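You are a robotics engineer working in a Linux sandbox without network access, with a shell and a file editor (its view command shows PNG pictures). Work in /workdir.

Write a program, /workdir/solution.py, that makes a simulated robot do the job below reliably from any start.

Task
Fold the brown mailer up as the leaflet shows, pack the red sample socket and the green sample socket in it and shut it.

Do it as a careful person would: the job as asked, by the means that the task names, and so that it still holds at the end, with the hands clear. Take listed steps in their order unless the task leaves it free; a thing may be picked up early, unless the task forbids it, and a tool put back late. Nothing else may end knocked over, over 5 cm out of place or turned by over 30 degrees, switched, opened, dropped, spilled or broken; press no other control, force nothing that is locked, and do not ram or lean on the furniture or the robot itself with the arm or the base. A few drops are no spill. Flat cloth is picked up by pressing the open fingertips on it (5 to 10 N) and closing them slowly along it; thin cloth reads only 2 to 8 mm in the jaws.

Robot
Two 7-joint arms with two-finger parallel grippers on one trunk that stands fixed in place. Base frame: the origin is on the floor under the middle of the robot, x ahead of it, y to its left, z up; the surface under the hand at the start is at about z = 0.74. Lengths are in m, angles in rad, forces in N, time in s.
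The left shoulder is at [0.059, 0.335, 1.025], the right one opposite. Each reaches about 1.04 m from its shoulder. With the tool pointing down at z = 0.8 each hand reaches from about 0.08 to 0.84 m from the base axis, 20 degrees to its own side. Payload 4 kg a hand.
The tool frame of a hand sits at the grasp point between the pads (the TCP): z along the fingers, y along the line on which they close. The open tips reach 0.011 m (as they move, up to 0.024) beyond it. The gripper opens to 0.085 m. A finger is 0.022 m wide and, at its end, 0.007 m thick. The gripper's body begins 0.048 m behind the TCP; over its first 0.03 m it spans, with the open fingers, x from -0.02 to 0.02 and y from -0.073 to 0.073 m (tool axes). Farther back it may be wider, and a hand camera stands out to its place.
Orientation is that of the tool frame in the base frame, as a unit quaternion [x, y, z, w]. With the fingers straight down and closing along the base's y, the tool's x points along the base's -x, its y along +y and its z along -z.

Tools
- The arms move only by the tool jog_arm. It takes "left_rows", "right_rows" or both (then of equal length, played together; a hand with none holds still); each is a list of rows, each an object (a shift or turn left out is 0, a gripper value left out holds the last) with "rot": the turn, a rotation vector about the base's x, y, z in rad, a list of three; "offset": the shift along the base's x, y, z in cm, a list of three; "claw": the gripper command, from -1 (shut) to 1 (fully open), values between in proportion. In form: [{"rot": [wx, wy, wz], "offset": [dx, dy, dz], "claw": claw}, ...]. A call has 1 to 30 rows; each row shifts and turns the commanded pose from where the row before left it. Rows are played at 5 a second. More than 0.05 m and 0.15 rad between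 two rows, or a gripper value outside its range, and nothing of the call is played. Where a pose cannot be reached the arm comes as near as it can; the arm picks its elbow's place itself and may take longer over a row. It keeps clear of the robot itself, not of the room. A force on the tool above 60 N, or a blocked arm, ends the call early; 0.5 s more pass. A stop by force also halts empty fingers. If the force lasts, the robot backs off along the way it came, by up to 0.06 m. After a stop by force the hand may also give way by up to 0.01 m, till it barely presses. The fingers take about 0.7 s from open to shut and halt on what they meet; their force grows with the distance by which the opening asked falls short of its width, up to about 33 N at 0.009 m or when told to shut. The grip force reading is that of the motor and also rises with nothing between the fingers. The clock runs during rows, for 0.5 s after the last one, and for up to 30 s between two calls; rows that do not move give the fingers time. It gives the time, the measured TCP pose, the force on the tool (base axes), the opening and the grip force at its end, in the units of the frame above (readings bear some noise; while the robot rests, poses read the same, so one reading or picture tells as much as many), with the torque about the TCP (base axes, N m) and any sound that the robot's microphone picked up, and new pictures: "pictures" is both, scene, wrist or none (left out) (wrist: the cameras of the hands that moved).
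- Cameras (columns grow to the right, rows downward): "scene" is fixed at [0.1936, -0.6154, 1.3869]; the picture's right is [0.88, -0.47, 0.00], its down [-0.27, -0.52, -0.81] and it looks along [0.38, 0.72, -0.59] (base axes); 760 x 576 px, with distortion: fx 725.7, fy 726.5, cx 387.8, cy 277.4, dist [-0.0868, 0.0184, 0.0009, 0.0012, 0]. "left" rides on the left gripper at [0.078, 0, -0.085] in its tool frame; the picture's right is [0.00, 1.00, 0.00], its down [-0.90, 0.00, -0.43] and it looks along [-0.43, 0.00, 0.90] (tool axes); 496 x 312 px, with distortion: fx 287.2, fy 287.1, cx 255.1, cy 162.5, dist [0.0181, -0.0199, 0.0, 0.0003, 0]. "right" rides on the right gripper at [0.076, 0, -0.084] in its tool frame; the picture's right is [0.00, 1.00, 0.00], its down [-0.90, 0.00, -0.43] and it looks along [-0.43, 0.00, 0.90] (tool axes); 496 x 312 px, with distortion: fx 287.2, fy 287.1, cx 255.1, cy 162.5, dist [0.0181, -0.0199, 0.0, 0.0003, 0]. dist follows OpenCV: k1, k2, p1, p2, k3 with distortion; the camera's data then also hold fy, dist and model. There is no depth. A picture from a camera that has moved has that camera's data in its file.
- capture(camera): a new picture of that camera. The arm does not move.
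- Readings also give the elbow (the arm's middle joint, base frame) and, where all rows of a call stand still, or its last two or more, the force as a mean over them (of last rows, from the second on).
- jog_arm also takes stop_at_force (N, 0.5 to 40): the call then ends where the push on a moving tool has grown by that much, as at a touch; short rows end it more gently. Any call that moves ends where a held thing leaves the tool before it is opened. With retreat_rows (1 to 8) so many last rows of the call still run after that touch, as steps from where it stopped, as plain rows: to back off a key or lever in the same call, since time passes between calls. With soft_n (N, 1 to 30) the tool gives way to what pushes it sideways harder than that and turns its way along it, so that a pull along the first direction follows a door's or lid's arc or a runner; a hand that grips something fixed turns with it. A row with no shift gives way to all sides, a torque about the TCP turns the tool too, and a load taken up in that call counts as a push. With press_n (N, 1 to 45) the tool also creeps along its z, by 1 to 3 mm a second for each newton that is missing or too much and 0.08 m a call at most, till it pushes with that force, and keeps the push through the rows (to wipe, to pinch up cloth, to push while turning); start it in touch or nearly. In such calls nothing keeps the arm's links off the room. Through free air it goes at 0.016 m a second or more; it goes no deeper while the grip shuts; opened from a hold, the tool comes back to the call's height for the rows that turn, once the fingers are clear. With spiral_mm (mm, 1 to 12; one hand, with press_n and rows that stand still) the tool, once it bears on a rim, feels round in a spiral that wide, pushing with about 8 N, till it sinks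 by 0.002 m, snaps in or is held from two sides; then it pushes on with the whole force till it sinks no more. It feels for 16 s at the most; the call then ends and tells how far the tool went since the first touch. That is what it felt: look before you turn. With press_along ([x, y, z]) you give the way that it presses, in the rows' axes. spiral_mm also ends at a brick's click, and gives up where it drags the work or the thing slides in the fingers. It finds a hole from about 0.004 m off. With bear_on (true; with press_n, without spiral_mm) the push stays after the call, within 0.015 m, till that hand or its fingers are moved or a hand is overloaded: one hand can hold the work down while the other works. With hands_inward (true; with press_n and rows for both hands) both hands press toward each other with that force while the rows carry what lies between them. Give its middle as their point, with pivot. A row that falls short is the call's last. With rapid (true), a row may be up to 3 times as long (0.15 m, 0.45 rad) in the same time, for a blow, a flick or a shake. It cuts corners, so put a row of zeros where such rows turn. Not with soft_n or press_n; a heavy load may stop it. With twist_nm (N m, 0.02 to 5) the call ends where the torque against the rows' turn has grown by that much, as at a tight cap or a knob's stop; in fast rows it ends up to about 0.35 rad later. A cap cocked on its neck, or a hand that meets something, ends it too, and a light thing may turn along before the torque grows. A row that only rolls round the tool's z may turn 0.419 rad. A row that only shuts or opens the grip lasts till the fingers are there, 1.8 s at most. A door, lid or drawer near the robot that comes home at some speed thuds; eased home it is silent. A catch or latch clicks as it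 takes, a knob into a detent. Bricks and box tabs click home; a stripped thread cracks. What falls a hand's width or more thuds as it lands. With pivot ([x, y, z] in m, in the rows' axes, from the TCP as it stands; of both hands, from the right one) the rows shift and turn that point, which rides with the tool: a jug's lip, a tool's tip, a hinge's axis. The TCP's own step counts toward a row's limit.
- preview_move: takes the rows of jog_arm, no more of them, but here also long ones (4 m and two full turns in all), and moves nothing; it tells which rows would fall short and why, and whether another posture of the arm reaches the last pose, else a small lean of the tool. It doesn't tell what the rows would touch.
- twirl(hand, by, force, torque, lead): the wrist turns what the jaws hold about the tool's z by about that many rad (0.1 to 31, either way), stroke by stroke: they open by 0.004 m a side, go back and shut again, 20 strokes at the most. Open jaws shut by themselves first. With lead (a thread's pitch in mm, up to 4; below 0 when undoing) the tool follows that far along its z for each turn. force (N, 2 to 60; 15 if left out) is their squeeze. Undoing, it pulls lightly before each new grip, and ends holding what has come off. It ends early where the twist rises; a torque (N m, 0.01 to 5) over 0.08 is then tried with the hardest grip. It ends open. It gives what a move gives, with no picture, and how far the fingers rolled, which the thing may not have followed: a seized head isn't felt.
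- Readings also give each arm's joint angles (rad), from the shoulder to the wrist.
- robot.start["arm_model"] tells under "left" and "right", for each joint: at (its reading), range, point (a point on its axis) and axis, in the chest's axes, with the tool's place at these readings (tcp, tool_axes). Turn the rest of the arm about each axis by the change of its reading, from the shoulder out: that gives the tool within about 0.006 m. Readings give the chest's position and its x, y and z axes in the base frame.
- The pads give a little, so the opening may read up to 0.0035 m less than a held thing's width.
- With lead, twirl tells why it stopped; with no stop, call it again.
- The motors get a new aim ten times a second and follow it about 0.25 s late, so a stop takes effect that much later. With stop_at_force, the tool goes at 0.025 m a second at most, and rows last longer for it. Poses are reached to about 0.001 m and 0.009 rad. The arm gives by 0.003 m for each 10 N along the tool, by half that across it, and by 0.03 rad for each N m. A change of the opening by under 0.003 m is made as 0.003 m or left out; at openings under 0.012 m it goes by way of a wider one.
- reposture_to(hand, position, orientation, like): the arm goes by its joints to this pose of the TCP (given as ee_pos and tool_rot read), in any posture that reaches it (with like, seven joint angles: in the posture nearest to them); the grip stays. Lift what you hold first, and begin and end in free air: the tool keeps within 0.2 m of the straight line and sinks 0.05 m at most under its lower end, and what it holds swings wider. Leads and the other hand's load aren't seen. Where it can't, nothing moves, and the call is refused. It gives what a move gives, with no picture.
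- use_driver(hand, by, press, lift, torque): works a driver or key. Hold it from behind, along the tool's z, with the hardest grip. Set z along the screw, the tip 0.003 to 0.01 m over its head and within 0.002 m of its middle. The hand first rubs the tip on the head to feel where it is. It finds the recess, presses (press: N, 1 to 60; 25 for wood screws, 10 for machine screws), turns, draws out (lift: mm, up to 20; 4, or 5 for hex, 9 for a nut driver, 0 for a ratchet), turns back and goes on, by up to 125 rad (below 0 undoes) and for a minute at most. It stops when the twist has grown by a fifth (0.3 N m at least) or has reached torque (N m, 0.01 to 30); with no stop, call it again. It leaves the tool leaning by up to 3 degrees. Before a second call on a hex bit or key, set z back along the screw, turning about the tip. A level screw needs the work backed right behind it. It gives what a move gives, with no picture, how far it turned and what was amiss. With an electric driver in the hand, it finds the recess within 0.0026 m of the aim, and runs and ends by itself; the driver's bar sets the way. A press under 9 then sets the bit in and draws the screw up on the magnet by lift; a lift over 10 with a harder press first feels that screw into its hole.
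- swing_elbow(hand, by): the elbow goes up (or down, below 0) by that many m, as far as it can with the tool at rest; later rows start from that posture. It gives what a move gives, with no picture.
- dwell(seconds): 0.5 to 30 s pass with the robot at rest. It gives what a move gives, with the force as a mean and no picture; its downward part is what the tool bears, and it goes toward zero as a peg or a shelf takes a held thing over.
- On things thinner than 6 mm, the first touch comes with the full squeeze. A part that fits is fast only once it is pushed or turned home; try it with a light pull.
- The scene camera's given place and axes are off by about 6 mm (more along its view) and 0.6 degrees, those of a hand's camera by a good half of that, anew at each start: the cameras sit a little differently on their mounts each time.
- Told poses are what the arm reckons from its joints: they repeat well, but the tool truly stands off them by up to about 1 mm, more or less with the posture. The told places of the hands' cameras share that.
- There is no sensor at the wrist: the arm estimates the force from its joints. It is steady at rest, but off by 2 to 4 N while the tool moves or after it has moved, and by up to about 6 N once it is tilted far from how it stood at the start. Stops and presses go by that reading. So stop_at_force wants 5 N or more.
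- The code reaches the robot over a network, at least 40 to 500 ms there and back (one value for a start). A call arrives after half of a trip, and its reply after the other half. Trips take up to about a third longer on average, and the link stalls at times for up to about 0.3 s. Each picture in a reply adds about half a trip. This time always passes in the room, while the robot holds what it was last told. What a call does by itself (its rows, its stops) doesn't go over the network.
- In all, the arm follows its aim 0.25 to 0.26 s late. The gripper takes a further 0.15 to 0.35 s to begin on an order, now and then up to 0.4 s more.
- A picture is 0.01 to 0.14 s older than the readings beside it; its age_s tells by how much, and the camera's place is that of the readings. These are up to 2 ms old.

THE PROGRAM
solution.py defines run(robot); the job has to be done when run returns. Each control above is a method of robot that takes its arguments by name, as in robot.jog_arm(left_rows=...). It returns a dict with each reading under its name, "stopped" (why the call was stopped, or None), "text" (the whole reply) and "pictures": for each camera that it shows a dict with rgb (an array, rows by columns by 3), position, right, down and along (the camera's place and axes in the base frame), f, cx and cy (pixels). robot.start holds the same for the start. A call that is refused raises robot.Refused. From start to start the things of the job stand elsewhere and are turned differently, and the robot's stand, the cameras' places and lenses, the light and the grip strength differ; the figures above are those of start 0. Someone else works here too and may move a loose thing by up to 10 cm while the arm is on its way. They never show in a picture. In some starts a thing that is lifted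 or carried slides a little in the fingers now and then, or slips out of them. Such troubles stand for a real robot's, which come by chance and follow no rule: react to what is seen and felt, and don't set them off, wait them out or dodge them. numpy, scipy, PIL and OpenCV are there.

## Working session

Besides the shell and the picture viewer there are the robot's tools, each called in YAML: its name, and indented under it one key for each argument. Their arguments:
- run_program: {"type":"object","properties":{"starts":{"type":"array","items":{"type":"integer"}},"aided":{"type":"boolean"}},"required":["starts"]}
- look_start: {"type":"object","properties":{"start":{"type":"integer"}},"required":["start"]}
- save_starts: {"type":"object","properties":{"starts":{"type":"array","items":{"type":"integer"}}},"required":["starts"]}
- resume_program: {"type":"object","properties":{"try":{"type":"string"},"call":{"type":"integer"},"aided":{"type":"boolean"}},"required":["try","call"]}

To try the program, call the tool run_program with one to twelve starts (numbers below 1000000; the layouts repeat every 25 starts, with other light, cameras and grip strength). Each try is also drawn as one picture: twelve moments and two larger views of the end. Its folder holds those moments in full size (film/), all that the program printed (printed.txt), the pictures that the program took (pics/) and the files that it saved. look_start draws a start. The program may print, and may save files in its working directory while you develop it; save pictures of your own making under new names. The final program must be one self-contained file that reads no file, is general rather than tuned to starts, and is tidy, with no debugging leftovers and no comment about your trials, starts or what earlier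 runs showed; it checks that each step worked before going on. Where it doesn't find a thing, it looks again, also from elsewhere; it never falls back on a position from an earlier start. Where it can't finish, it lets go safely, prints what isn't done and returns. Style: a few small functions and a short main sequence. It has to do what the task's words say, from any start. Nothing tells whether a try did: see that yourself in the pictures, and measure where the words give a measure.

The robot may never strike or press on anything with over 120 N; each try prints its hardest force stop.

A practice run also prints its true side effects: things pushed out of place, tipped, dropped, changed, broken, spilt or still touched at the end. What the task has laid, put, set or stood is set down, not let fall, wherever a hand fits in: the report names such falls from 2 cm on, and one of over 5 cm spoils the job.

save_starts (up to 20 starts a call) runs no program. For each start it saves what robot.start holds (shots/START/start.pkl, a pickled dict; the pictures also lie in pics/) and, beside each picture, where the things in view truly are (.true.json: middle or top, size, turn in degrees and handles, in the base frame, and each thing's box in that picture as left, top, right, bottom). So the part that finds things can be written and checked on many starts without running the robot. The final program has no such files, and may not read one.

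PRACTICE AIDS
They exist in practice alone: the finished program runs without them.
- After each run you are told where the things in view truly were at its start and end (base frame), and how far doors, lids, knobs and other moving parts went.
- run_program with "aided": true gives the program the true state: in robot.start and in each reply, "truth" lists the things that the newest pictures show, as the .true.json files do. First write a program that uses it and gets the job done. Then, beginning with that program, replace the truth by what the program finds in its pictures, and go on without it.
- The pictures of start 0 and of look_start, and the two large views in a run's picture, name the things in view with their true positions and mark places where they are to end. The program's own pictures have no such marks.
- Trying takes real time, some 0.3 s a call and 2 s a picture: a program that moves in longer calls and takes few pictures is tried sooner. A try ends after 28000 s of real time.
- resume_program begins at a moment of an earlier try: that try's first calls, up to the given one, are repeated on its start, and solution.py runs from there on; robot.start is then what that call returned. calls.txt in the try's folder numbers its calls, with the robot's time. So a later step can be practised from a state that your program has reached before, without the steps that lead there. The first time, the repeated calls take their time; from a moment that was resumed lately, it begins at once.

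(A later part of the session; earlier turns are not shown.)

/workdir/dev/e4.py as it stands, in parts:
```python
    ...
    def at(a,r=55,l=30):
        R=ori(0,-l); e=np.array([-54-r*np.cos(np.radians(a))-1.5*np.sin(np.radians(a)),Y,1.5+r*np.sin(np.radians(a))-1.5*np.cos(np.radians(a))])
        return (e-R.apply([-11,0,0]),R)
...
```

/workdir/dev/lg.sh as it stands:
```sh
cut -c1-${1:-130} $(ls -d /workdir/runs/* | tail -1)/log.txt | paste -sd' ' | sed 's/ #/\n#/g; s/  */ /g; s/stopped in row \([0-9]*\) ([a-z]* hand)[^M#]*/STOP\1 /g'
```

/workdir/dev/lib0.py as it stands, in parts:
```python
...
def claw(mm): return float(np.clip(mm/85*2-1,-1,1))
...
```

View /workdir/start0/pics/000_scene.png

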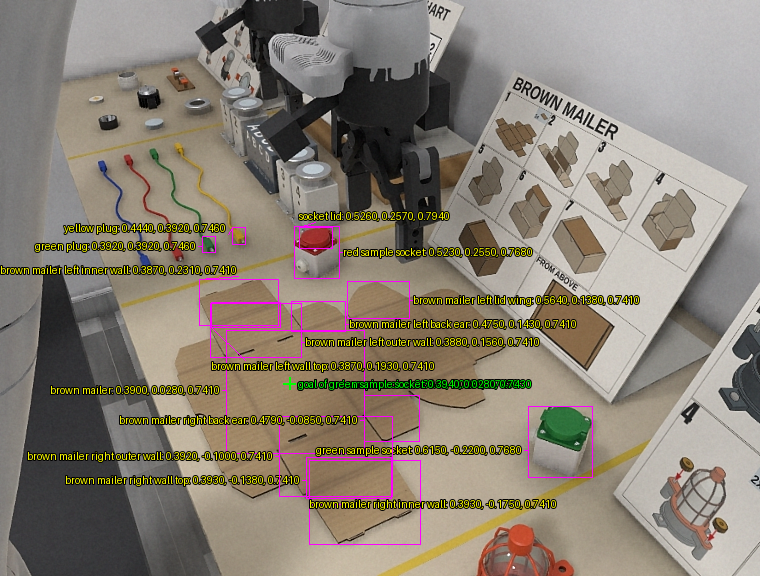

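```bash
cd /workdir; ls v; python3 -c "
import json
d=json.load(open('shots/0/pics/000_scene.true.json')) if __import__('os').path.exists('shots/0/pics/000_scene.true.json') else None
print(json.dumps(d)[:5000])
"; ls shots/0 shots/0/pics
```

```text
a.png
all0.png
all1.png
b.png
leaf.png
s0.png
{"time_s": 0.0, "things": [{"name": "brown mailer", "centre": [0.39, 0.028, 0.741], "size": [0.186, 0.108, 0.003], "yaw": -89.0, "tilt": 0, "foot_top_z": [0.74, 0.743], "box": [226, 330, 364, 453]}, {"name": "red sample socket", "centre": [0.523, 0.255, 0.768], "size": [0.05, 0.064, 0.056], "yaw": -69.0, "tilt": 0, "foot_top_z": [0.74, 0.796], "box": [294, 226, 339, 278]}, {"name": "brown mailer inside", "top": [0.394, 0.028, 0.743], "size": [0.142, 0.081], "yaw": -89.0}, {"name": "green sample socket", "centre": [0.615, -0.22, 0.768], "size": [0.05, 0.064, 0.056], "yaw": -145.0, "tilt": 0, "foot_top_z": [0.74, 0.796], "box": [528, 406, 592, 477]}, {"name": "socket lid", "centre": [0.526, 0.257, 0.794], "handles": [[0.505, 0.249, 0.794]], "moves": "turns", "axis": [-0.35, 0.94, 0.0], "pivot": [0.549, 0.266, 0.793], "now": -0.0, "shut_open": [0.0, 115.0], "box": [299, 227, 332, 248]}, {"name": "brown mailer left back ear", "centre": [0.475, 0.143, 0.741], "handles": [[0.471, 0.161, 0.741]], "moves": "turns", "axis": [1.0, 0.02, 0.0], "pivot": [0.478, 0.119, 0.741], "now": 0.0, "shut_open": [90.0, 0.0], "box": [291, 301, 345, 331]}, {"name": "brown mailer left inner wall", "centre": [0.387, 0.231, 0.741], "handles": [[0.386, 0.257, 0.741]], "moves": "turns", "axis": [1.0, 0.02, 0.0], "pivot": [0.387, 0.197, 0.741], "now": 0.0, "shut_open": [90.0, 0.0], "box": [199, 279, 278, 325]}, {"name": "brown mailer left wall top", "centre": [0.387, 0.193, 0.741], "moves": "turns", "axis": [1.0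, 0.02, 0.0], "pivot": [0.388, 0.19, 0.741], "now": 0.0, "shut_open": [90.0, 0.0], "box": [211, 302, 280, 327]}, {"name": "brown mailer left lid wing", "centre": [0.564, 0.138, 0.741], "handles": [[0.573, 0.165, 0.741]], "moves": "turns", "axis": [1.0, 0.02, 0.0], "pivot": [0.563, 0.112, 0.741], "now": 0.0, "shut_open": [90.0, 0.0], "box": [347, 281, 409, 318]}, {"name": "brown mailer left outer wall", "centre": [0.388, 0.156, 0.741], "moves": "turns", "axis": [1.0, 0.02, 0.0], "pivot": [0.389, 0.121, 0.741], "now": -0.0, "shut_open": [90.0, 0.0], "box": [210, 303, 301, 357]}, {"name": "yellow plug", "centre": [0.444, 0.392, 0.746], "size": [0.013, 0.013, 0.05], "yaw": 90.0, "tilt": 90, "foot_top_z": [0.74, 0.753], "box": [232, 227, 245, 244]}, {"name": "brown mailer right wall top", "centre": [0.393, -0.138, 0.741], "moves": "turns", "axis": [-1.0, -0.02, 0.0], "pivot": [0.393, -0.135, 0.741], "now": 0.0, "shut_open": [90.0, 0.0], "box": [306, 457, 391, 498]}, {"name": "brown mailer right inner wall", "centre": [0.393, -0.175, 0.741], "handles": [[0.394, -0.202, 0.741]], "moves": "turns", "axis": [-1.0, -0.02, 0.0], "pivot": [0.393, -0.141, 0.741], "now": 0.0, "shut_open": [90.0, 0.0], "box": [309, 460, 420, 544]}, {"name": "brown mailer right outer wall", "centre": [0.392, -0.1, 0.741], "moves": "turns", "axis": [-1.0, -0.02, 0.0], "pivot": [0.392, -0.066, 0.741], "now": -0.0, "shut_open": [90.0, 0.0], "box": [279, 416, 392, 496]}, {"name": "brown mailer right back ear", "centre": [0.479, -0.085, 0.741], "handles": [[0.476, -0.103, 0.741]], "moves": "turns", "axis": [-1.0, -0.02, 0.0], "pivot": [0.481, -0.061, 0.741], "now": 0.0, "shut_open": [90.0, 0.0], "box": [364, 395, 419, 441]}, {"name": "green plug", "centre": [0.392, 0.392, 0.746], "size": [0.013, 0.013, 0.05],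 "yaw": 90.0, "tilt": 90, "foot_top_z": [0.74, 0.753], "box": [202, 236, 215, 252]}]}
shots/0:
pics
start.pkl

shots/0/pics:
000_left.json
000_left.png
000_left.true.json
000_right.json
000_right.png
000_right.true.json
000_scene.json
000_scene.png
000_scene.true.json
```

View /workdir/v/leaf.png

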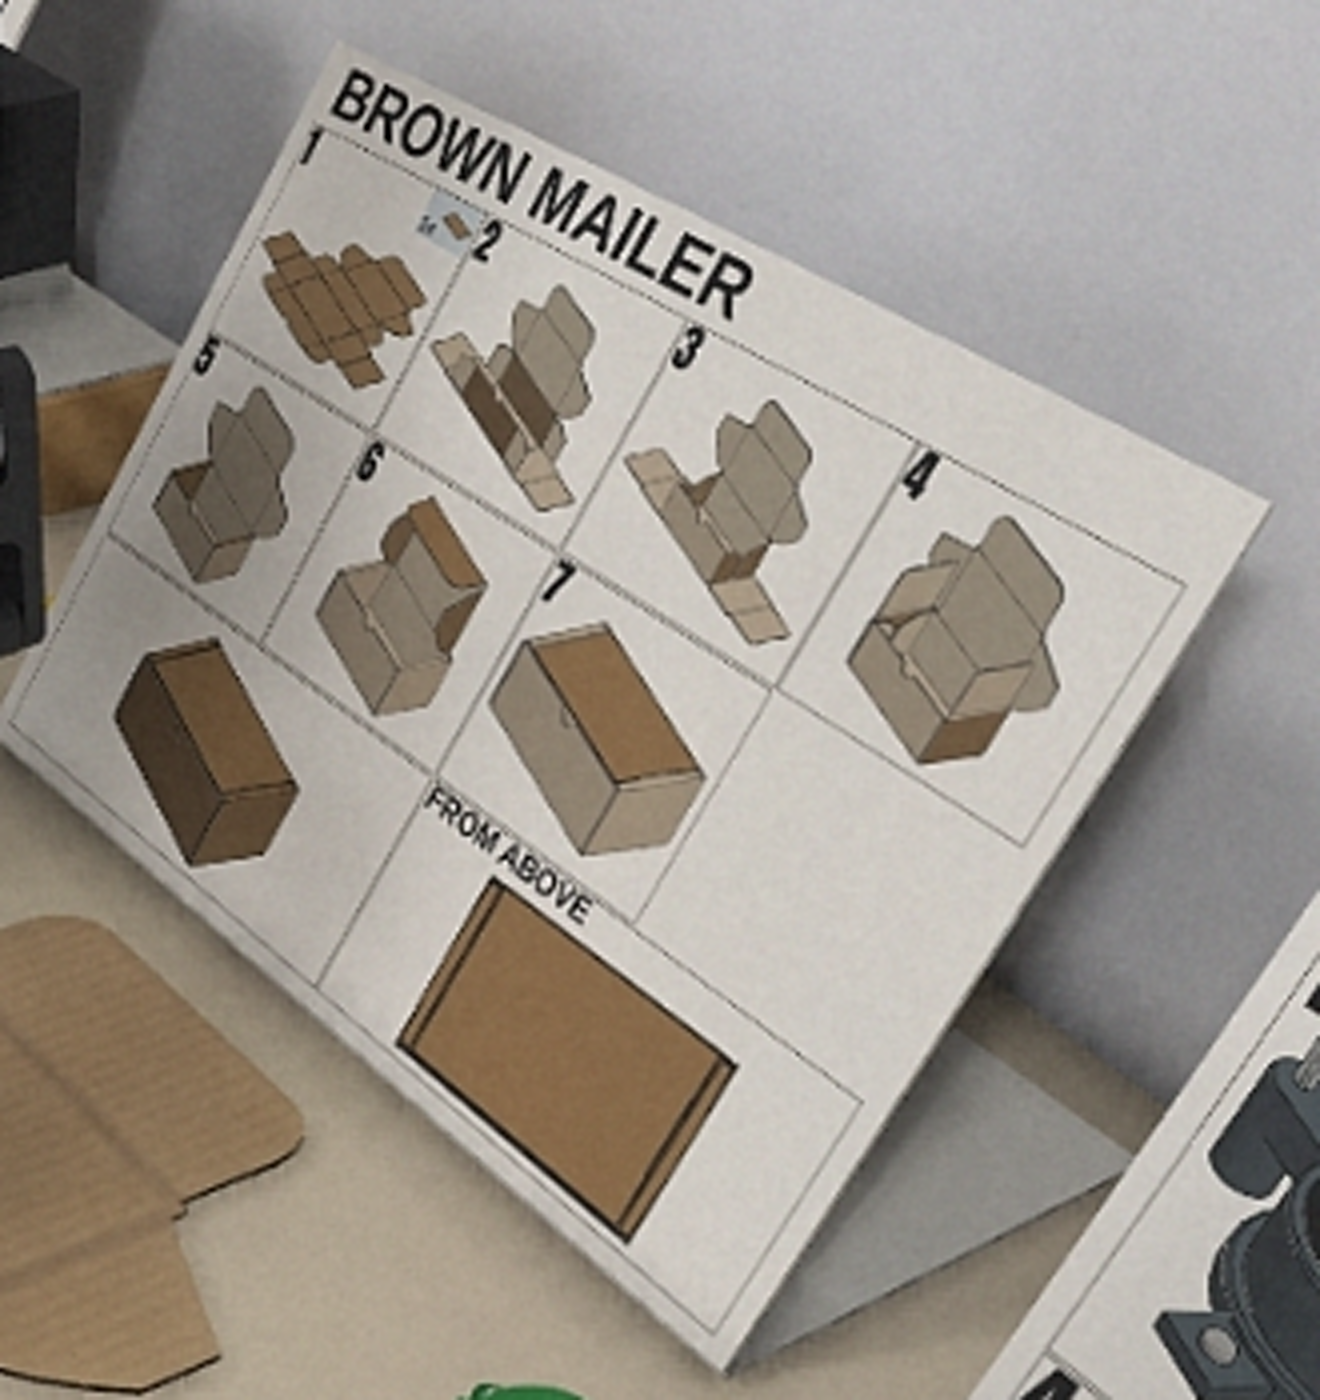

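```bash
cd /workdir; cat runs/011_start0/calls.txt | cut -c1-150 | head -40; dev/lg.sh 200; cat runs/011_start0/log.txt | cut -c1-170 | head -60
```

```text
1 6.6 s jog_arm
2 7.9 s jog_arm
3 9.4 s jog_arm
4 10.6 s jog_arm
5 11.6 s jog_arm
6 12.8 s jog_arm
7 13.7 s jog_arm
8 14.7 s jog_arm
9 15.6 s jog_arm
10 16.6 s jog_arm
11 17.6 s jog_arm
12 18.8 s jog_arm
13 19.6 s jog_arm
14 20.4 s jog_arm
15 22.4 s jog_arm
16 24.0 s jog_arm
17 25.5 s jog_arm
18 27.1 s jog_arm
19 29.4 s jog_arm
20 31.5 s jog_arm
21 33.8 s jog_arm
22 36.0 s jog_arm
23 38.7 s jog_arm
24 41.3 s jog_arm
25 46.8 s dwell
26 46.9 s capture
#1 60 t=24.1 r:[-111.5 -21.7 22.7] F[-0.4 0.5 1. ] o0.0 M[0. 0. 1.] yaw-88.0 tilt0 front=39 
#2 t=24.9 l:[-43.2 2.6 6.2] F[-0.1 0. -0.2] o85.3 M[0. 0. 2.] yaw-88.0 tilt0 front=39 
#3 touch base t=26.3 l:[45.3 -0.8 0.5] F[-0.3 0.3 -0.9] o85.3 M[0. 0. 2.] yaw-88.0 tilt0 front=39 
#4 bear t=27.8 l:[45.1 -1. -0.7] F[-8.6 8. 35.2] o85.7 M[0. 0. 2.] yaw-88.0 tilt0 front=39 
#5 138 t=30.2 r:[-23.2 -21.1 37.2] F[-6.5 0.6 4.7] o0.0 M[0. 0. 5.] yaw-88.0 tilt4 back=4 front=137 Lfrontear=-2 Louter=1 Rfrontear=-2 Router=1 
#5 dwell5 t=35.7 r:[-22.6 -21.8 36.7] F[-5.1 0.7 4.3] o0.0 M[ 1. -0. 5.] yaw-88.0 tilt3 back=3 front=137 Lfrontear=-4 Louter=1 Rfrontear=-4 Router=1 
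#6 back t=37.7 r:[-91.7 -22. 43.1] F[-0.6 0.3 1. ] o0.0 M[ 1. -0. 2.] yaw-88.0 tilt1 back=1 front=80 Lfrontear=-1 Louter=1 Rfrontear=-1 Router=1 
#7 138 t=39.7 r:[-22.5 -21.3 36.4] F[-3.9 1.6 2.4] o0.0 M[ 1. -0. 2.] yaw-88.0 tilt1 back=1 front=136 Lfrontear=-2 Rfrontear=-2 
#7 dwell10 t=50.2 r:[-21.7 -21.9 36.6] F[-2.9 1.4 2.3] o0.0 M[ 1. -1. 2.] yaw-88.0 tilt1 back=1 front=137 Lfrontear=-3 Rfrontear=-3 
#8 back t=52.2 r:[-92. -21.5 42.8] F[-0.1 1.6 -0.1] o0.0 M[ 1. -1. 2.] yaw-88.0 tilt0 front=81 Lfrontear=-1 Rfrontear=-1 
#9 138 t=54.1 r:[-21.8 -21.1 36.2] F[-2.9 1.7 4.4] o0.0 M[ 1. -1. 2.] yaw-88.0 tilt0 front=136 Lfrontear=-2 Rfrontear=-2 
#9 dwell20 t=74.7 r:[-21.6 -21.4 36.2] F[-0.9 0.1 4.3] o0.0 M[ 2. -1. 2.] yaw-88.0 tilt0 front=136 Lfrontear=-2 Rfrontear=-2 
#10 back t=76.7 r:[-92.2 -21.4 43.4] F[ 0.8 -0. -0.1] o0.0 M[ 2. -1. 2.] yaw-88.0 tilt0 front=81 Lfrontear=-1 Rfrontear=-1 
#11 138 t=78.6 r:[-22. -20.9 36.1] F[-4. 0.7 3.4] o0.0 M[ 2. -1. 2.] yaw-88.0 tilt0 front=136 Lfrontear=-2 Rfrontear=-2 
#11 dwell30 t=109.2 r:[-21.6 -21.6 36.2] F[-2.9 -0.3 3.4] o0.0 M[ 2. -2. 2.] yaw-88.0 tilt0 front=136 Lfrontear=-2 Rfrontear=-2 
#12 back t=111.1 r:[-91.8 -21.8 42.5] F[ 0.1 -0.2 1.3] o0.0 M[ 2. -2. 2.] yaw-88.0 tilt0 front=81 Lfrontear=-1 Rfrontear=-1 M[ 3. -2. 2.] yaw-88.0 tilt0 front=81 Lfrontear=-1 Rfrontear=-1 
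#1 above t=6.6 l:[-39.9   0.2   5.2] F[0.6 0.1 0.2] o85.3 r:[-142.8 -122.5   11.9] F[ 0.2  0.7 -0.2] o0.0 
#2  t=7.9 l:[-39.8   0.1  -2.6] F[ 1.1  0.6 -0.3] o85.3 r:[-142.7  -22.1    7.9] F[1.2 0.2 1.5] o0.0 
#3 bear t=9.4 l:[-39.5  -0.4  -5.2] F[-6.3  7.9 41.1] o85.7 
#4 edge t=10.6 r:[-131.4  -22.4   -0.1] F[-10.2   1.1   2.7] o0.0 
     M[ 2. -1.  1.] yaw-89.0 tilt0 
#5 lift4 t=11.6 r:[-131.   -22.7    2.5] F[-11.3   1.5  -0.8] o0.0 
     M[ 2. -1.  1.] yaw-89.0 tilt0 front=2 
#6 lift10 t=12.8 r:[-130.3  -22.6    8.9] F[-9.5  0.6 -1.9] o0.0 
     M[ 3. -1.  1.] yaw-89.0 tilt0 front=8 
#7 lift14 t=13.7 r:[-129.3  -22.9   13.2] F[-10.7   0.   -1.8] o0.0 
     M[ 3. -1.  1.] yaw-89.0 tilt0 front=11 
#8 lift18 t=14.7 r:[-128.2  -23.    17.2] F[-11.5   0.5  -0.8] o0.0 
     M[ 3. -1.  1.] yaw-88.0 tilt0 front=15 
#9 lift22 t=15.6 r:[-126.8  -23.1   21.5] F[-11.2  -0.8  -0.2] o0.0 
     M[ 3. -1.  1.] yaw-88.0 tilt0 front=18 
#10 lift26 t=16.6 r:[-125.1  -23.2   26.2] F[-12.1  -0.9   0.8] o0.0 
     M[ 3. -1.  1.] yaw-88.0 tilt0 front=22 
#11 lift30 t=17.6 r:[-122.9  -23.2   30.3] F[-12.8  -0.4   2.3] o0.0 
     M[ 3. -1.  1.] yaw-88.0 tilt0 front=26 
#12 lift45 t=18.8 r:[-111.5  -22.8   44.5] F[-7.4 -0.5  2.6] o0.0 
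     M[ 4. -1.  1.] yaw-88.0 tilt0 front=42 
#13 back t=19.6 r:[-125.9  -22.3   30. ] F[0.6 0.1 0.9] o0.0 
     M[ 4. -1.  1.] yaw-88.0 tilt0 front=16 
#14 back t=20.4 r:[-136.9  -22.6   10.3] F[ 0.1 -0.1  1. ] o0.0 
     M[ 4. -1.  1.] yaw-88.0 tilt0 front=16 
#15 90 t=22.4 r:[-66.4 -22.2  50.4] F[-0.5  0.7  0.6] o0.0 
     M[ 4. -1.  1.] yaw-88.0 tilt0 front=16 
#16 back t=24.0 r:[-130.8  -22.5   20.1] F[0.  0.3 0.7] o0.0 
     M[ 4. -1.  1.] yaw-88.0 tilt0 front=16 
#17 touch base t=25.5 l:[38.5  1.5 -3.6] F[-13.1   6.3  32.8] o85.7 
     M[ 6. -1.  1.] yaw-89.0 tilt0 front=16 
#18 bear t=27.1 l:[38.6  1.5 -3.5] F[-10.8   4.6  24.4] o85.7 
     M[ 6. -1.  2.] yaw-88.0 tilt0 front=16 
#19 120 t=29.4 r:[-41.  -22.4  45.1] F[-1.5  0.3  1.5] o0.0 
     M[ 6. -1.  1.] yaw-88.0 tilt0 front=16 
#20 back t=31.5 r:[-131.1  -21.6   30.8] F[-0.9  0.1  0.7] o0.0 
     M[ 7. -1.  1.] yaw-88.0 tilt0 front=16 
#21 150 t=33.8 r:[-21.3 -22.5  32.6] F[0.2 0.1 1.2] o0.0 
     M[ 7. -1.  1.] yaw-88.0 tilt0 front=16 
#22 back t=36.0 r:[-121.5  -22.7   40.3] F[-0.9  0.8  0.7] o0.0 
     M[ 7. -1.  1.] yaw-88.0 tilt0 front=16 
#23 170 t=38.7 r:[-16.7 -22.3  15.5] F[-0.3 -0.4  2. ] o0.0 
     M[ 7. -1.  1.] yaw-88.0 tilt0 front=16 
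#24 back t=41.3 r:[-121.5  -22.4   56.1] F[-1.   1.2  0.8] o0.0 
     M[ 7. -1.  1.] yaw-88.0 tilt0 front=16 
#25 snap right 
     M[ 7. -1.  1.] yaw-88.0 tilt0 front=16 
```

```bash
cd /workdir; python3 - <<'E'
import pickle,numpy as np,json
np.set_printoptions(suppress=True,precision=4)
s=pickle.load(open('shots/0/start.pkl','rb'))
print(s.keys())
am=s['arm_model']
print(json.dumps(am['left'],default=lambda o:np.round(o,4).tolist())[:1500])
import mujoco; print(mujoco.__version__, mujoco.mj_multiRay.__doc__[:900])
for i in range(25):
    s=pickle.load(open(f'shots/{i}/start.pkl','rb'))
    th={}
    for c in ('scene','left','right'):
        for t in json.load(open(f'shots/{i}/pics/000_{c}.true.json'))['things']: th[t['name']]=t
    m=th.get('brown mailer')
    if not m: print(i,'no mailer'); continue
    a=np.radians((m['yaw']+90+90)%180-90); c=np.array(m['centre'][:2]); R=np.array([[np.cos(a),np.sin(a)],[-np.sin(a),np.cos(a)]])
    o=f"{i} M{c} {np.degrees(a):.0f} "
    for n,t in th.items():
        if 'mailer' in n or 'lid' in n or 'plug' in n: continue
        p=R@(np.array((t.get('centre') or t.get('top'))[:2])-c)*1000
        o+=f"{n[:9]}({p[0]:.0f},{p[1]:.0f}) "
    print(o)
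E
```

```text
dict_keys(['stopped', 'text', 'clock', 'left_ee_pos', 'left_tool_rot', 'left_ft_force', 'left_moment', 'left_opening', 'left_gripper_force', 'left_joint angles', 'left_elbow', 'right_ee_pos', 'right_tool_rot', 'right_ft_force', 'right_moment', 'right_opening', 'right_gripper_force', 'right_joint angles', 'right_elbow', 'chest position', 'chest axes', 'pictures', 'arm_model'])
{"at": [-0.10629, 0.36861, -0.45361, 1.50622, 0.16476, 1.30428, 2.77664], "range": [[-3.05433, 3.05433], [-2.19911, 2.19911], [-3.05433, 3.05433], [0.03491, 2.53073], [-3.05433, 3.05433], [-2.04204, 2.04204], [-3.05433, 3.05433]], "point": [[0.06, 0.33, -0.1284], [0.0594, 0.3353, 0.0], [0.1341, 0.3497, 0.1962], [0.2075, 0.3518, 0.3935], [0.3935, 0.2742, 0.3397], [0.4889, 0.2376, 0.3118], [0.4889, 0.2375, 0.1444]], "axis": [[0.0, 0.0, -1.0], [-0.1061, 0.9944, 0.0], [0.3583, 0.0382, 0.9328], [0.3111, 0.9372, -0.1579], [0.9015, -0.3436, -0.263], [0.3562, 0.9344, 0.0004], [0.0004, 0.0002, -1.0]], "slides": [false, false, false, false, false, false, false], "tcp": [0.489, 0.2375, 0.0023], "tool_axes": [[-1.0, -0.0007, -0.0004], [-0.0007, 1.0, 0.0002], [0.0004, 0.0002, -1.0]]}
3.10.0 mj_multiRay(m: mujoco._structs.MjModel, d: mujoco._structs.MjData, pnt: typing.Annotated[numpy.typing.NDArray[numpy.float64], "[3, 1]"], vec: typing.Annotated[numpy.typing.NDArray[numpy.float64], "[m, 1]"], geomgroup: typing.Annotated[numpy.typing.NDArray[numpy.uint8], "[6, 1]"] | None, flg_static: bool, bodyexclude: typing.SupportsInt | typing.SupportsIndex, geomid: typing.Annotated[numpy.typing.NDArray[numpy.int32], "[m, 1]", "flags.writeable"], dist: typing.Annotated[numpy.typing.NDArray[numpy.float64], "[m, 1]", "flags.writeable"], normal: typing.Annotated[numpy.typing.NDArray[numpy.float64], "[m, 1]", "flags.writeable"]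 | None, nray: typing.SupportsInt | typing.SupportsIndex, cutoff: typing.SupportsFloat | typing.SupportsIndex) -> None

Intersect multiple rays emanating from a single point, compute normals if given. Similar semantics to mj_ray, but vec, normal and dist are arrays. G
0 M[0.39  0.028] 1 red sampl(137,225) green sam(221,-252) 
1 M[0.349 0.032] -7 red sampl(239,234) green sam(270,-216) caged gla(159,-360) 
2 M[0.396 0.013] -11 red sampl(201,299) green sam(210,-198) caged gla(183,-329) 
3 M[0.367 0.206] 22 red sampl(273,103) green sam(-20,-321) 
4 M[0.327 0.096] -4 red sampl(109,224) green sam(154,-224) 
5 M[0.395 0.037] 4 red sampl(143,225) green sam(115,-239) caged gla(41,-386) 
6 M[0.465 0.051] 4 red sampl(220,186) green sam(225,-305) caged gla(70,-402) thumb nut(-82,-431) 
7 M[ 0.419 -0.062] -12 red sampl(123,236) green sam(270,-165) caged gla(123,-365) 
8 M[0.507 0.011] 0 red sampl(163,215) green sam(122,-255) blackened(-94,-606) new bulb(-94,-546) bulb hold(-94,-576) scrap tra(21,-741) 
9 M[0.451 0.112] -15 red sampl(106,249) green sam(243,-192) 
10 M[ 0.467 -0.087] 2 red sampl(134,237) green sam(265,-226) 
11 M[0.325 0.025] 11 red sampl(312,151) green sam(149,-298) caged gla(6,-429) 
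12 M[0.447 0.08 ] -8 red sampl(88,244) green sam(242,-225) blackened(53,-624) new bulb(45,-564) bulb hold(49,-594) scrap tra(186,-741) 
13 M[ 0.484 -0.017] -30 red sampl(56,276) green sam(225,-173) 
14 M[0.432 0.062] -28 red sampl(248,221) green sam(305,-181) caged gla(286,-365) 
15 M[0.436 0.019] -15 red sampl(111,280) green sam(194,-234) caged gla(182,-380) 
16 M[ 0.449 -0.038] -4 red sampl(125,305) green sam(167,-211) 
17 M[ 0.404 -0.044] -10 red sampl(128,329) green sam(290,-170) caged gla(168,-327) 
18 M[0.303 0.088] -11 red sampl(112,288) green sam(305,-144) caged gla(172,-306) lantern l(462,-417) new bulb(51,-472) blackened(62,-531) 
19 M[0.415 0.022] 4 red sampl(247,129) green sam(102,-326) caged gla(69,-423) thumb nut(-80,-392) 
20 M[0.399 0.031] 0 red sampl(226,282) green sam(165,-254) caged gla(114,-376) 
21 M[ 0.488 -0.019] 14 red sampl(326,228) green sam(128,-238) caged gla(-6,-334) thumb nut(-161,-337) new bulb(-186,-434) 
22 M[0.336 0.031] -16 red sampl(160,312) green sam(296,-184) caged gla(178,-340) 
23 M[ 0.493 -0.079] 15 red sampl(224,259) green sam(175,-200) blackened(-211,-478) new bulb(-195,-420) bulb hold(-203,-449) scrap tra(-135,-638) 
24 M[0.41  0.029] 24 red sampl(348,115) green sam(116,-289) caged gla(-38,-338) thumb nut(-191,-313) 
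```

```bash
cd /workdir; cat > dev/sim.py <<'E'
"""Local replica: floating compliant grippers + creased mailer. Emulates the robot API (no pictures)."""
import numpy as np, mujoco, cv2
from scipy.spatial.transform import Rotation as Rot
Z=0.740
class Refused(Exception): pass
def prism(name,pts,t=1.5):
    return f'<mesh name="{name}" vertex="'+' '.join(f'{x/1e3} {y/1e3} {z/1e3}' for x,y in pts for z in(-t,t))+'"/>'
def rect(x0,x1,y0,y1): return [(x0,y0),(x1,y0),(x1,y1),(x0,y1)]
P={}  # name: parent, hinge point, axis, outline, hinge length
P['front wall']=('base',(-54,0),(0,1,0),rect(-123,-54,-90,90),180)
P['back wall']=('base',(54,0),(0,-1,0),rect(54,123,-90,90),180)
P['lid']=('back wall',(123,0),(0,-1,0),rect(123,228,-82,82),164)
P['tuck flap']=('lid',(228,0),(0,-1,0),[(228,-77.5),(270,-77.5),(284,-71.6),(290,-57.5),(290,57.5),(284,71.6),(270,77.5),(228,77.5)],155)
for n,s in(('left',1),('right',-1)):
    for e,k in(('front',-1),('back',1)):
        P[f'{n} {e} ear']=(e+' wall',(k*90,s*90),(s,0,0),[(k*x,s*y) for x,y in[(57.5,90),(120.5,90),(119,114),(105,139.5),(57.5,139.5)]],63)
    P[n+' lid wing']=('lid',(175,s*82),(s,0,0),[(x,s*y) for x,y in[(126,82),(127,91),(137,114),(152,132),(170,142),(200,142),(221,83)]],95)
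    P[n+' outer wall']=('base',(0,s*93.3),(s,0,0),rect(-55,55,s*93.3,s*162.3),108)
    P[n+' wall top']=(n+' outer wall',(0,s*162.3),(s,0,0),rect(-51,51,s*162.3,s*169.1),102)
    P[n+' inner wall']=(n+' wall top',(0,s*169.1),(s,0,0),rect(-49,49,s*169.1,s*236.5),98)
def hand(h,col):
    g=lambda n,t,size,pos,extra='':f'<geom name="{h}.{n}" class="hand" type="{t}" size="{size}" pos="{pos}" {extra}/>'
    x=f'<body name="{h}" gravcomp="1"><freejoint name="{h}"/><inertial pos="0 0 0" mass="1.5" diaginertia=".01 .01 .01"/><site name="{h}"/>'
    x+=g('palm','box','.0195 .035 .03','0 0 -.078')+g('cyl','cylinder','.0375 .03','0 0 -.125')+g('wrist','cylinder','.046 .1','0 0 -.25',f'rgba="{col}"')
    x+=g('box','box','.011 .015 .0185','-.044 0 -.1015')+g('cam','box','.018 .018 .0165','.08 0 -.1015')+g('camarm','box','.02 .012 .006','.05 0 -.112')+g('kcam','box','.0225 .046 .011','.0575 0 -.149',f'rgba="{col}"')
    for k,q in(('a','1 0 0 0'),('b','0 0 0 1')):
        J=lambda n:f'<joint name="{h}{k}{n}" axis="1 0 0" armature=".002" damping=".02"/>'
        x+=f'<body quat="{q}"><body pos="0 .0132 -.0775" gravcomp="1">{J(0)}'+g(k+'link','box','.0195 .005 .031','0 .0185 .022','euler="-40 0 0"')
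        x+=f'<body pos="0 .037 .044" gravcomp="1">{J(1)}'+g(k+'pad','box','.011 .0033 .01875','0 -.0044 .02577','friction="0.7" priority="1" rgba=".1 .1 .1 1"')+g(k+'plate','box','.011 .0032 .018','0 .002 .0205')+g(k+'knuckle','box','.014 .0135 .0075','0 .008 -.003')+'</body></body>'
        x+=f'<body pos="0 .0306 -.0835" gravcomp="1">{J(2)}'+g(k+'driver','box','.0195 .02 .006','0 .016 -.002')+f'<body pos="0 .0315 -.0036" gravcomp="1">{J(3)}'+g(k+'coupler','box','.0195 .006 .026','0 .003 .022','euler="-7 0 0"')+'</body></body></body>'
    x+=f'</body><body name="{h}T" mocap="true"><site name="{h}T"/></body>'
    eq=''.join(f'<joint joint1="{h}{k}{n}" joint2="{h}a0" polycoef="0 {c} 0 0 0" solref=".003 1" solimp=".99 .999 .001"/>' for k,n,c in[('a',1,-1),('a',2,1),('a',3,-1.8),('b',0,1),('b',1,-1),('b',2,1),('b',3,-1.8)])
    act=''.join(f'<position site="{h}" refsite="{h}T" gear="{" ".join("1" if j==i else "0" for j in range(6))}" kp="{kp}"/>' for i,kp in enumerate((1700,1700,3000,33,33,33)))
    act+=f'<position joint="{h}a0" kp="40" forcerange="-3.6 3.6"/>'
    return x,eq,act
def q_of(w): return np.arctan2(37,44)-np.arcsin(np.clip((w*500+7.7-13.2)/57.49,-1,1))
def w_of(q): return (13.2+57.49*np.sin(np.arctan2(37,44)-q)-7.7)/500
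class Robot:
    Refused=Refused
    def __init__(s,c=(0.39,0.028),yaw=0,socks=((137,225,20),(221,-252,-55)),mu=0.5,msock=0.12,stiff=1.0,angles=None):
        s.stiff=stiff
        mesh=prism('base',rect(-54,54,-93.3,93.3))
        def body(n,o):
            nonlocal mesh
            x=''
            for k,(par,p,ax,out,L) in P.items():
                if par!=n: continue
                mesh+=prism(k,[(a-p[0],b-p[1]) for a,b in out])
                x+=f'<body name="{k}" pos="{(p[0]-o[0])/1e3} {(p[1]-o[1])/1e3} 0"><joint name="{k}" axis="{ax[0]} {ax[1]} 0" range="-100 178" stiffness="1" damping=".004" armature="2e-5"/><geom name="{k}" class="card" mesh="{k}"/>{body(k,p)}</body>'
            return x
        b=body('base',(0,0)); hs=[hand('left','.9 .9 1 1'),hand('right','1 .9 .9 1')]
        Rm=Rot.from_euler('z',yaw,degrees=True); sk=''
        for n,(x,y,a),col in zip(('red','green'),socks,('1 0 0 1','0 .6 0 1')):
            p=Rm.apply([x/1e3,y/1e3,0])+[c[0],c[1],Z+.0282+(0.003 if abs(x)<50 and abs(y)<80 else 0)]
            sk+=f'<body name="{n}" pos="{p[0]} {p[1]} {p[2]}" euler="0 0 {a+yaw}"><freejoint/><geom name="{n}" type="box" size=".025 .025 .028" rgba="{col}" mass="{msock}"/><geom name="{n}g" type="box" size=".007 .008 .008" pos=".032 0 -.01" mass=".001"/></body>'
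        p=Rm.apply([0,0,0])+[c[0],c[1],Z+.0015]
        xml=f'''<mujoco><option timestep="0.001" integrator="implicitfast" cone="elliptic" impratio="10"/>
<default><geom friction="{mu}" solref=".004 1" solimp=".95 .99 .001"/><default class="card"><geom type="mesh" density="170" rgba=".75 .58 .38 1"/></default>
<default class="hand"><geom contype="2" conaffinity="1" mass=".02" rgba=".3 .3 .3 1"/></default></default><asset>{mesh}</asset>
<worldbody><geom name="table" type="plane" size="2 2 .1" pos="0 0 {Z}" rgba=".8 .8 .72 1"/>
<body name="base" pos="{p[0]} {p[1]} {p[2]}" euler="0 0 {yaw}"><freejoint/><geom name="base" class="card" mesh="base"/>{b}</body>{sk}{hs[0][0]}{hs[1][0]}</worldbody>
<contact>{"".join(f'<exclude body1="{n} outer wall" body2="{n} inner wall"/>' for n in("left","right"))}
{"".join(f'<exclude body1="{n} {a}" body2="{b}"/>' for n in("left","right") for a,b in(("outer wall","front wall"),("outer wall","back wall"),("inner wall","base"),("lid wing","back wall")))}</contact>
<equality>{hs[0][1]}{hs[1][1]}</equality><actuator>{hs[0][2]}{hs[1][2]}</actuator></mujoco>'''
        s.m=m=mujoco.MjModel.from_xml_string(xml); s.d=d=mujoco.MjData(m)
        s.hq=np.array([m.joint(k).qposadr[0] for k in P]); s.hj=np.array([m.joint(k).id for k in P]); s.L=np.array([v[4] for v in P.values()])/180*stiff
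        s.mx=np.full(len(P),13.0); s.rest=np.zeros(len(P)); s.lat={}
        s.cmd={}; s.claw={}; s.bear={}; s.ix={'left':0,'right':1}
        for h,y in(('left',.24),('right',-.2)):
            s.cmd[h]=[np.array([.45,y,1.05]),Rot.from_quat([0,1,0,0])]; s.claw[h]=.085
            a=m.joint(h).qposadr[0]; d.qpos[a:a+7]=[.45,y,1.05,0,0,1,0]; v=m.joint(h).dofadr[0]; m.dof_damping[v:v+3]=90; m.dof_damping[v+3:v+6]=1
        s.aim={h:list(s.cmd[h]) for h in s.cmd}; s.w={h:.085 for h in s.cmd}
        for k,(a,mx) in (angles or {}).items():
            i=list(P).index(k); d.qpos[s.hq[i]]=np.radians(a); s.mx[i]=mx; s.rest[i]=.59*mx
        s.names=[m.geom(i).name for i in range(m.ngeom)]
        s.hg={h:[i for i,n in enumerate(s.names) if n.startswith(h+'.')] for h in s.cmd}
        s.other=[i for i,n in enumerate(s.names) if '.' not in n]
        s.near={}; s.hit={}; s.sound=''; s.film=[]; s.n=0
        for _ in range(20): s.tick()
        s.start=s.reply(None)
    def creases(s,dt):
        a=np.degrees(s.d.qpos[s.hq]); s.mx=np.maximum(s.mx,a)
        r0=.565*(s.mx-13); M=np.interp(s.mx,[13,25,90,140],[.33,.33,.24,.23])*s.L; rng=s.mx-r0
        s.rest=np.maximum(s.rest,a-rng)
        s.rest+=np.where(a>18,np.maximum(.59*a-s.rest,0)*dt/2.,0)*np.clip((a-13)/40,0,1)
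        s.rest=np.minimum(s.rest,a+rng*1.0)
        s.m.jnt_stiffness[s.hj]=M/np.radians(rng); s.m.qpos_spring[s.hq]=np.radians(s.rest)
        K=list(P)
        for n in('left','right'):
            i=[K.index(n+k) for k in(' outer wall',' wall top',' inner wall')]
            if n not in s.lat:
                b=s.d.body('base'); w=s.d.body(n+' inner wall'); sg=1 if n=='left' else -1
                t=b.xmat.reshape(3,3).T@(w.xpos+w.xmat.reshape(3,3)@[0,sg*.0674,0]-b.xpos)
                if .0852<sg*t[1]<.092 and t[2]<.006 and a[i].sum()>200: s.lat[n]=1; s.sound+=' A click.'
            if n in s.lat:
                s.m.jnt_stiffness[s.hj[i]]=8; s.m.qpos_spring[s.hq[i]]=np.pi/2
    def tick(s):
        for h,i in s.ix.items():
            s.d.mocap_pos[i]=s.aim[h][0]; s.d.mocap_quat[i]=s.aim[h][1].as_quat()[[3,0,1,2]]
            s.w[h]+=np.clip(s.claw[h]-s.w[h],-.0012,.0012); s.d.ctrl[7*i+6]=q_of(s.w[h])+(.03 if s.w[h]<1e-4 else 0) if s.w[h]>1e-4 else q_of(0)
        s.creases(.01); mujoco.mj_step(s.m,s.d,10); s.n+=1
        if s.n%10==0: s.clear()
    def clear(s):
        m,d=s.m,s.d; f=np.zeros(6)
        for i,c in enumerate(d.contact):
            a,b=s.names[c.geom1],s.names[c.geom2]
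            if '.' in b: a,b=b,a
            if '.' in a:
                mujoco.mj_contactForce(m,d,i,f); k=(a,b); s.hit[k]=max(s.hit.get(k,0),f[0])
        X=d.geom_xpos; rb=m.geom_rbound
        for A,B,lim in((s.hg['left']+s.hg['right'],s.other,.008),(s.hg['left'],s.hg['right'],.03)):
            D=np.linalg.norm(X[A][:,None]-X[B][None],axis=2)-rb[A][:,None]-rb[B][None]
            if B is s.other: D[:,0]=X[A][:,2]-Z-rb[A]
            for i,j in zip(*np.nonzero(D<lim)):
                a,b=s.names[A[i]],s.names[B[j]]
                if B is s.other and a.endswith(('pad','plate')): continue
                x=mujoco.mj_geomDistance(m,d,A[i],B[j],lim,None)
                if x<lim:
                    k=(a,b) if B is s.other else('left','right'); s.near[k]=min(s.near.get(k,1),x)
    def pose(s,h):
        b=s.d.body(h); return b.xpos.copy(),Rot.from_quat(b.xquat[[1,2,3,0]])
    def force(s,h):
        v=s.m.joint(h).dofadr[0]; return s.d.qfrc_constraint[v:v+3].copy()
    def angle(s,k): return float(np.degrees(s.d.joint(k).qpos[0]))
    def truth(s):
        out=[]
        for k,n,off in(('base','brown mailer',-90),('red','red sample socket',-90),('green','green sample socket',-90)):
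            p,R=s.pose(k); M=R.as_matrix()
            out.append(dict(name=n,centre=list(p),yaw=np.degrees(np.arctan2(M[1,0],M[0,0]))+off,tilt=round(np.degrees(np.arccos(np.clip(M[2,2],-1,1))))))
        return out+[dict(name='brown mailer '+k,now=s.angle(k)) for k in P]
    def reply(s,stopped):
        r=dict(stopped=stopped,text=(stopped or '')+s.sound,clock=round(s.d.time,1),truth=s.truth(),pictures={}); s.sound=''
        for h in s.cmd:
            p,R=s.pose(h); r[h+'_ee_pos']=list(p); r[h+'_tool_rot']=list(R.as_quat()); r[h+'_ft_force']=list(s.force(h)); r[h+'_opening']=w_of(s.d.joint(h+'a0').qpos[0])
            r[h+'_gripper_force']=abs(s.d.actuator_force[7*s.ix[h]+6])*9
        return r
    def dwell(s,seconds):
        for _ in range(int(seconds*100)): s.tick()
        return s.reply(None)
    def capture(s,camera): return dict(truth=s.truth(),pictures={})
    def jog_arm(s,left_rows=None,right_rows=None,pictures=None,stop_at_force=None,press_n=None,bear_on=False,press_along=None,**kw):
        rows={h:r for h,r in(('left',left_rows),('right',right_rows)) if r}; n=len(next(iter(rows.values()))); assert n<=30 and not kw
        f0={h:s.force(h) for h in rows}; stop=None
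        for i in range(n):
            T=20; seg={}
            for h,r in rows.items():
                o=np.array(r[i].get('offset',[0,0,0]))/100; w=np.array(r[i].get('rot',[0,0,0.]))
                if np.linalg.norm(o)>.05 or np.linalg.norm(w)>.15: raise Refused(f'row {o} {w}')
                if 'claw' in r[i]:
                    c=(r[i]['claw']+1)/2*.085
                    if not o.any() and not w.any(): T=max(T,int(abs(c-s.claw[h])/.0012)+25)
                    s.claw[h]=c
                if stop_at_force: T=max(T,int(np.linalg.norm(o)/.00025))
                seg[h]=(o,w)
            for t in range(T):
                for h,(o,w) in seg.items():
                    s.aim[h]=[s.aim[h][0]+o/T,Rot.from_rotvec(w/T)*s.aim[h][1] if w.any() else s.aim[h][1]]
                    if press_n:
                        u=np.array(press_along,float) if press_along else s.aim[h][1].apply([0,0,1]); s.aim[h][0]=s.aim[h][0]+u*np.clip((press_n+s.force(h)@u)*2e-5,-3e-4,3e-4)
                s.tick()
                for h,(o,w) in seg.items():
                    F=s.force(h)
                    if np.linalg.norm(F)>60: stop='force 60 N'
                    if stop_at_force and o.any() and -(F-f0[h])@o/np.linalg.norm(o)>stop_at_force: stop='touch'
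                if stop: break
            if stop:
                for h in rows: s.aim[h]=list(s.pose(h))
                break
        for _ in range(55): s.tick()
        return s.reply(stop)
    def contacts(s):
        sh=lambda n:n.replace('left','L').replace('right','R').replace(' wall','').replace(' ','')
        t=' '.join(f'{sh(a)}>{sh(b)}:{f:.0f}N' for (a,b),f in s.hit.items() if f>.3 and not a.endswith('pad'))
        near={}
        for (a,b),x in s.near.items():
            if s.hit.get((a,b),0)<=.3:
                k=(a.replace('.a','.').replace('.b','.') if not a.endswith('box') else a,b); near[k]=min(near.get(k,1),x)
        t+=' '+' '.join(f'{sh(a)}~{sh(b)}:{x*1e3:.0f}' for (a,b),x in near.items())
        s.hit={}; s.near={}
        return t.strip()
    def draw(s,az=200,el=30,dist=.75,look=(0.03,0,.07),W=400,H=320,f=700):
        c=s.pose('base')[0]+look; a,e=np.radians([az,el]); u=-np.array([np.cos(a)*np.cos(e),np.sin(a)*np.cos(e),np.sin(e)])
        r=np.cross(u,[0,0,1]); r/=np.linalg.norm(r); dn=np.cross(u,r)
        X,Y=np.meshgrid((np.arange(W)-W/2)/f,(np.arange(H)-H/2)/f); V=u+X[...,None]*r+Y[...,None]*dn; V/=np.linalg.norm(V,axis=2,keepdims=True)
        g=np.zeros(W*H,np.int32); D=np.zeros(W*H); N=np.zeros(W*H*3)
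        mujoco.mj_multiRay(s.m,s.d,c-u*dist,V.ravel(),None,True,-1,g,D,N,W*H,10)
        sh=.55+.45*np.abs(N.reshape(-1,3)@np.array([.45,.25,.85])); im=(s.m.geom_rgba[g,:3]*sh[:,None]*255).reshape(H,W,3); g=g.reshape(H,W)
        im[1:][g[1:]!=g[:-1]]*=.5; im[:,1:][g[:,1:]!=g[:,:-1]]*=.5
        return np.clip(im[...,::-1],0,255).astype(np.uint8).copy()
    def state(s): return dict(q=s.d.qpos.copy(),mx=s.mx.copy(),rest=s.rest.copy(),lat=dict(s.lat),aim={h:list(v) for h,v in s.aim.items()},claw=dict(s.claw),w=dict(s.w))
    def restore(s,t):
        s.d.qpos[:]=t['q']; s.mx=t['mx'].copy(); s.rest=t['rest'].copy(); s.lat=dict(t['lat']); s.aim={h:list(v) for h,v in t['aim'].items()}; s.claw=dict(t['claw']); s.w=dict(t['w'])
        for _ in range(5): s.tick()
        s.start=s.reply(None)
def sheet(ims,cols=4,f='v/a.png'):
    ims=list(ims)
    while len(ims)%cols: ims.append(ims[0]*0)
    cv2.imwrite(f,np.vstack([np.hstack(ims[i:i+cols]) for i in range(0,len(ims),cols)]))
E
cat > /tmp/t.py <<'E'
import sys; sys.path.insert(0,'dev')
from sim import *; import time
r=Robot(); t=time.time()
r.jog_arm(left_rows=[{'offset':[0,-2,-4],'claw':-1}]*6,right_rows=[{'offset':[0,1,-4],'rot':[0,0,-.1]}]*6); o=r.dwell(3)
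print(time.time()-t,r.d.time,o['left_opening'],o['right_opening'],o['left_ee_pos'],r.contacts())
t=time.time(); sheet([r.draw(180,5,look=(0,0,.12)),r.draw(230,30)],2); print(time.time()-t)
E
python3 /tmp/t.py
```

```text
0.5071654319763184 4.949999999999988 -8.149589447725702e-12 0.08500000000148242 [np.float64(0.45), np.float64(0.11999999999999993), np.float64(0.8099999999999994)] 
0.11043119430541992
```

View /workdir/v/a.png

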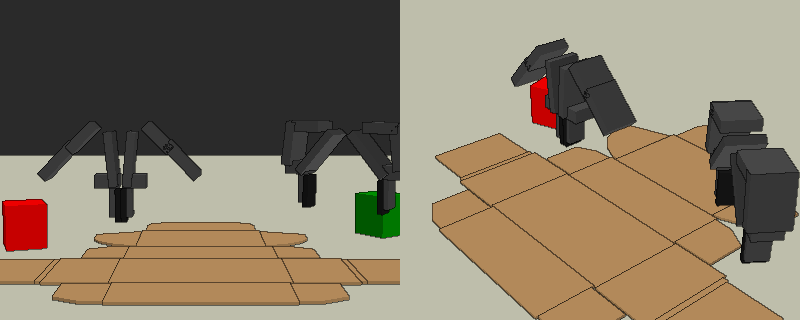

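```bash
cd /workdir; python3 - <<'E'
s=open('dev/sim.py').read()
s=s.replace("('a',3,-1.8)","('a',3,0)").replace("('b',3,-1.8)","('b',3,0)")
s=s.replace("""    x+=g('palm',""","""    x+='<body gravcomp="1">'+g('palm',""").replace("""'.0575 0 -.149',f'rgba="{col}"')""","""'.0575 0 -.149',f'rgba="{col}"')+'</body>'""")
open('dev/sim.py','w').write(s)
E
python3 /tmp/t.py
cat > dev/kin.py <<'E'
"""Arm kinematics from arm_model; margin of a tool pose over the elbow's circle."""
import numpy as np,pickle
from scipy.spatial.transform import Rotation as Rot
S=pickle.load(open('/workdir/shots/0/start.pkl','rb')); AM=S['arm_model']; CH=np.array(S['chest position'])
def rod(a,t):
    K=np.array([[0,-a[2],a[1]],[a[2],0,-a[0]],[-a[1],a[0],0]]); return np.eye(3)+np.sin(t)*K+(1-np.cos(t))*K@K
class Arm:
    def __init__(s,h):
        m=AM[h]; s.at=np.array(m['at']); s.rng=np.array(m['range']); s.pt=np.array(m['point'])+CH; s.ax=np.array(m['axis']); s.ax/=np.linalg.norm(s.ax,axis=1,keepdims=True)
        s.tcp=np.array(m['tcp'])+CH; s.T=np.array(m['tool_axes']).T
    def fk(s,q):
        R=np.eye(3); t=np.zeros(3); pts=[]; axs=[]
        for i in range(7):
            pts.append(R@s.pt[i]+t); axs.append(R@s.ax[i]); Q=rod(axs[-1],q[i]-s.at[i]); R=Q@R; t=Q@(t-pts[-1])+pts[-1]
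        return R@s.tcp+t,R@s.T,np.array(pts),np.array(axs)
    def ik(s,p,R,q,n=40):
        q=q.copy(); mid=s.rng.mean(1); half=(s.rng[:,1]-s.rng[:,0])/2
        for _ in range(n):
            t,T,pts,axs=s.fk(q); e=np.r_[p-t,.3*Rot.from_matrix(R@T.T).as_rotvec()]
            J=np.r_[np.cross(axs,t-pts).T,.3*axs.T]; Ji=J.T@np.linalg.inv(J@J.T+1e-4*np.eye(6))
            u=(q-mid)/half; g=-.15*u**9-.02*(q-s.at)*[1,1,1,0,0,0,0]
            q=np.clip(q+np.clip(Ji@e+(np.eye(7)-np.linalg.pinv(J)@J)@g,-.3,.3),*s.rng.T)
        return q,np.linalg.norm(e),pts
E
python3 - <<'E'
import sys; sys.path.insert(0,'/workdir/dev')
from kin import *
np.set_printoptions(suppress=True,precision=2)
for h in('left','right'): print(AM[h]['range'],AM[h]['axis'][0],AM[h]['axis'][6],AM[h]['point'][0])
import pickle
for i in range(0,25,3):
    s=pickle.load(open(f'/workdir/shots/{i}/start.pkl','rb')); print(i,np.array(s['chest position']),np.array(s['left_ee_pos']),np.array(s['left_joint angles']),np.array(s['right_ee_pos']),np.array(s['right_joint angles']))
E
```

```text
0.5480425357818604 4.949999999999988 -6.980183542282248e-12 0.08499999999852889 [np.float64(0.4499999999999997), np.float64(0.1199999999999998), np.float64(0.8100000000000078)] 
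0.12128281593322754
[[-3.05433, 3.05433], [-2.19911, 2.19911], [-3.05433, 3.05433], [0.03491, 2.53073], [-3.05433, 3.05433], [-2.04204, 2.04204], [-3.05433, 3.05433]] [0.0, 0.0, -1.0] [0.0004, 0.0002, -1.0] [0.06, 0.33, -0.1284]
[[-3.05433, 3.05433], [-2.19911, 2.19911], [-3.05433, 3.05433], [0.03491, 2.53073], [-3.05433, 3.05433], [-2.04204, 2.04204], [-3.05433, 3.05433]] [0.0, 0.0, 1.0] [-0.0014, -0.0013, 1.0] [0.06, -0.33, -0.1284]
0 [-0.    0.    1.02] [0.49 0.24 1.03] [-0.11  0.37 -0.45  1.51  0.16  1.3   2.78] [ 0.44 -0.15  1.07] [-0.07  0.34 -0.72  1.48  0.22  1.41  2.48]
3 [-0.   -0.    1.02] [0.49 0.43 1.01] [ 0.42  0.48  1.01  1.57 -0.41  1.32 -2.51] [0.37 0.04 0.98] [ 0.86  0.47 -0.    1.46  0.    1.22  2.28]
6 [-0.    0.    1.02] [0.47 0.27 1.05] [-0.53  0.43 -1.02  1.5   0.37  1.42  2.63] [ 0.49 -0.23  1.02] [-0.44  0.57 -1.11  1.49  0.52  1.41  2.45]
9 [-0.   -0.    1.02] [0.5  0.34 1.03] [ 0.72  0.48  1.15  1.55 -0.44  1.39 -2.67] [ 0.45 -0.07  1.06] [ 0.39  0.41 -0.29  1.32  0.12  1.43  2.47]
12 [-0.   -0.    1.02] [0.51 0.36 1.01] [-0.72  0.62 -1.13  1.49  0.56  1.39  2.71] [ 0.45 -0.6   1.05] [-0.28  0.42  0.52  1.36 -0.21  1.41 -2.35]
15 [-0.    0.    1.02] [0.56 0.28 0.98] [-0.52  0.91 -1.39  1.36  0.89  1.56  2.37] [ 0.5  -0.2   1.01] [-0.25  0.53 -0.86  1.46  0.41  1.33  2.51]
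18 [-0.   -0.    1.02] [0.5  0.37 1.01] [ 0.32  0.39  0.61  1.54 -0.23  1.28 -2.83] [ 0.5  -0.34  1.01] [ 0.73  0.52  1.17  1.58 -0.48  1.36 -2.65]
21 [-0.   -0.    1.02] [0.4  0.66 0.99] [-0.76  0.43  0.01  1.47 -0.01  1.24 -2.37] [ 0.49 -0.24  1.04] [-0.47  0.52 -1.09  1.49  0.47  1.41  2.51]
24 [-0.   -0.    1.02] [0.38 0.68 1.  ] [-0.84  0.43 -0.01  1.46  0.    1.25 -2.31] [ 0.51 -0.19  1.  ] [-0.2   0.56 -0.84  1.45  0.42  1.31  2.48]
```

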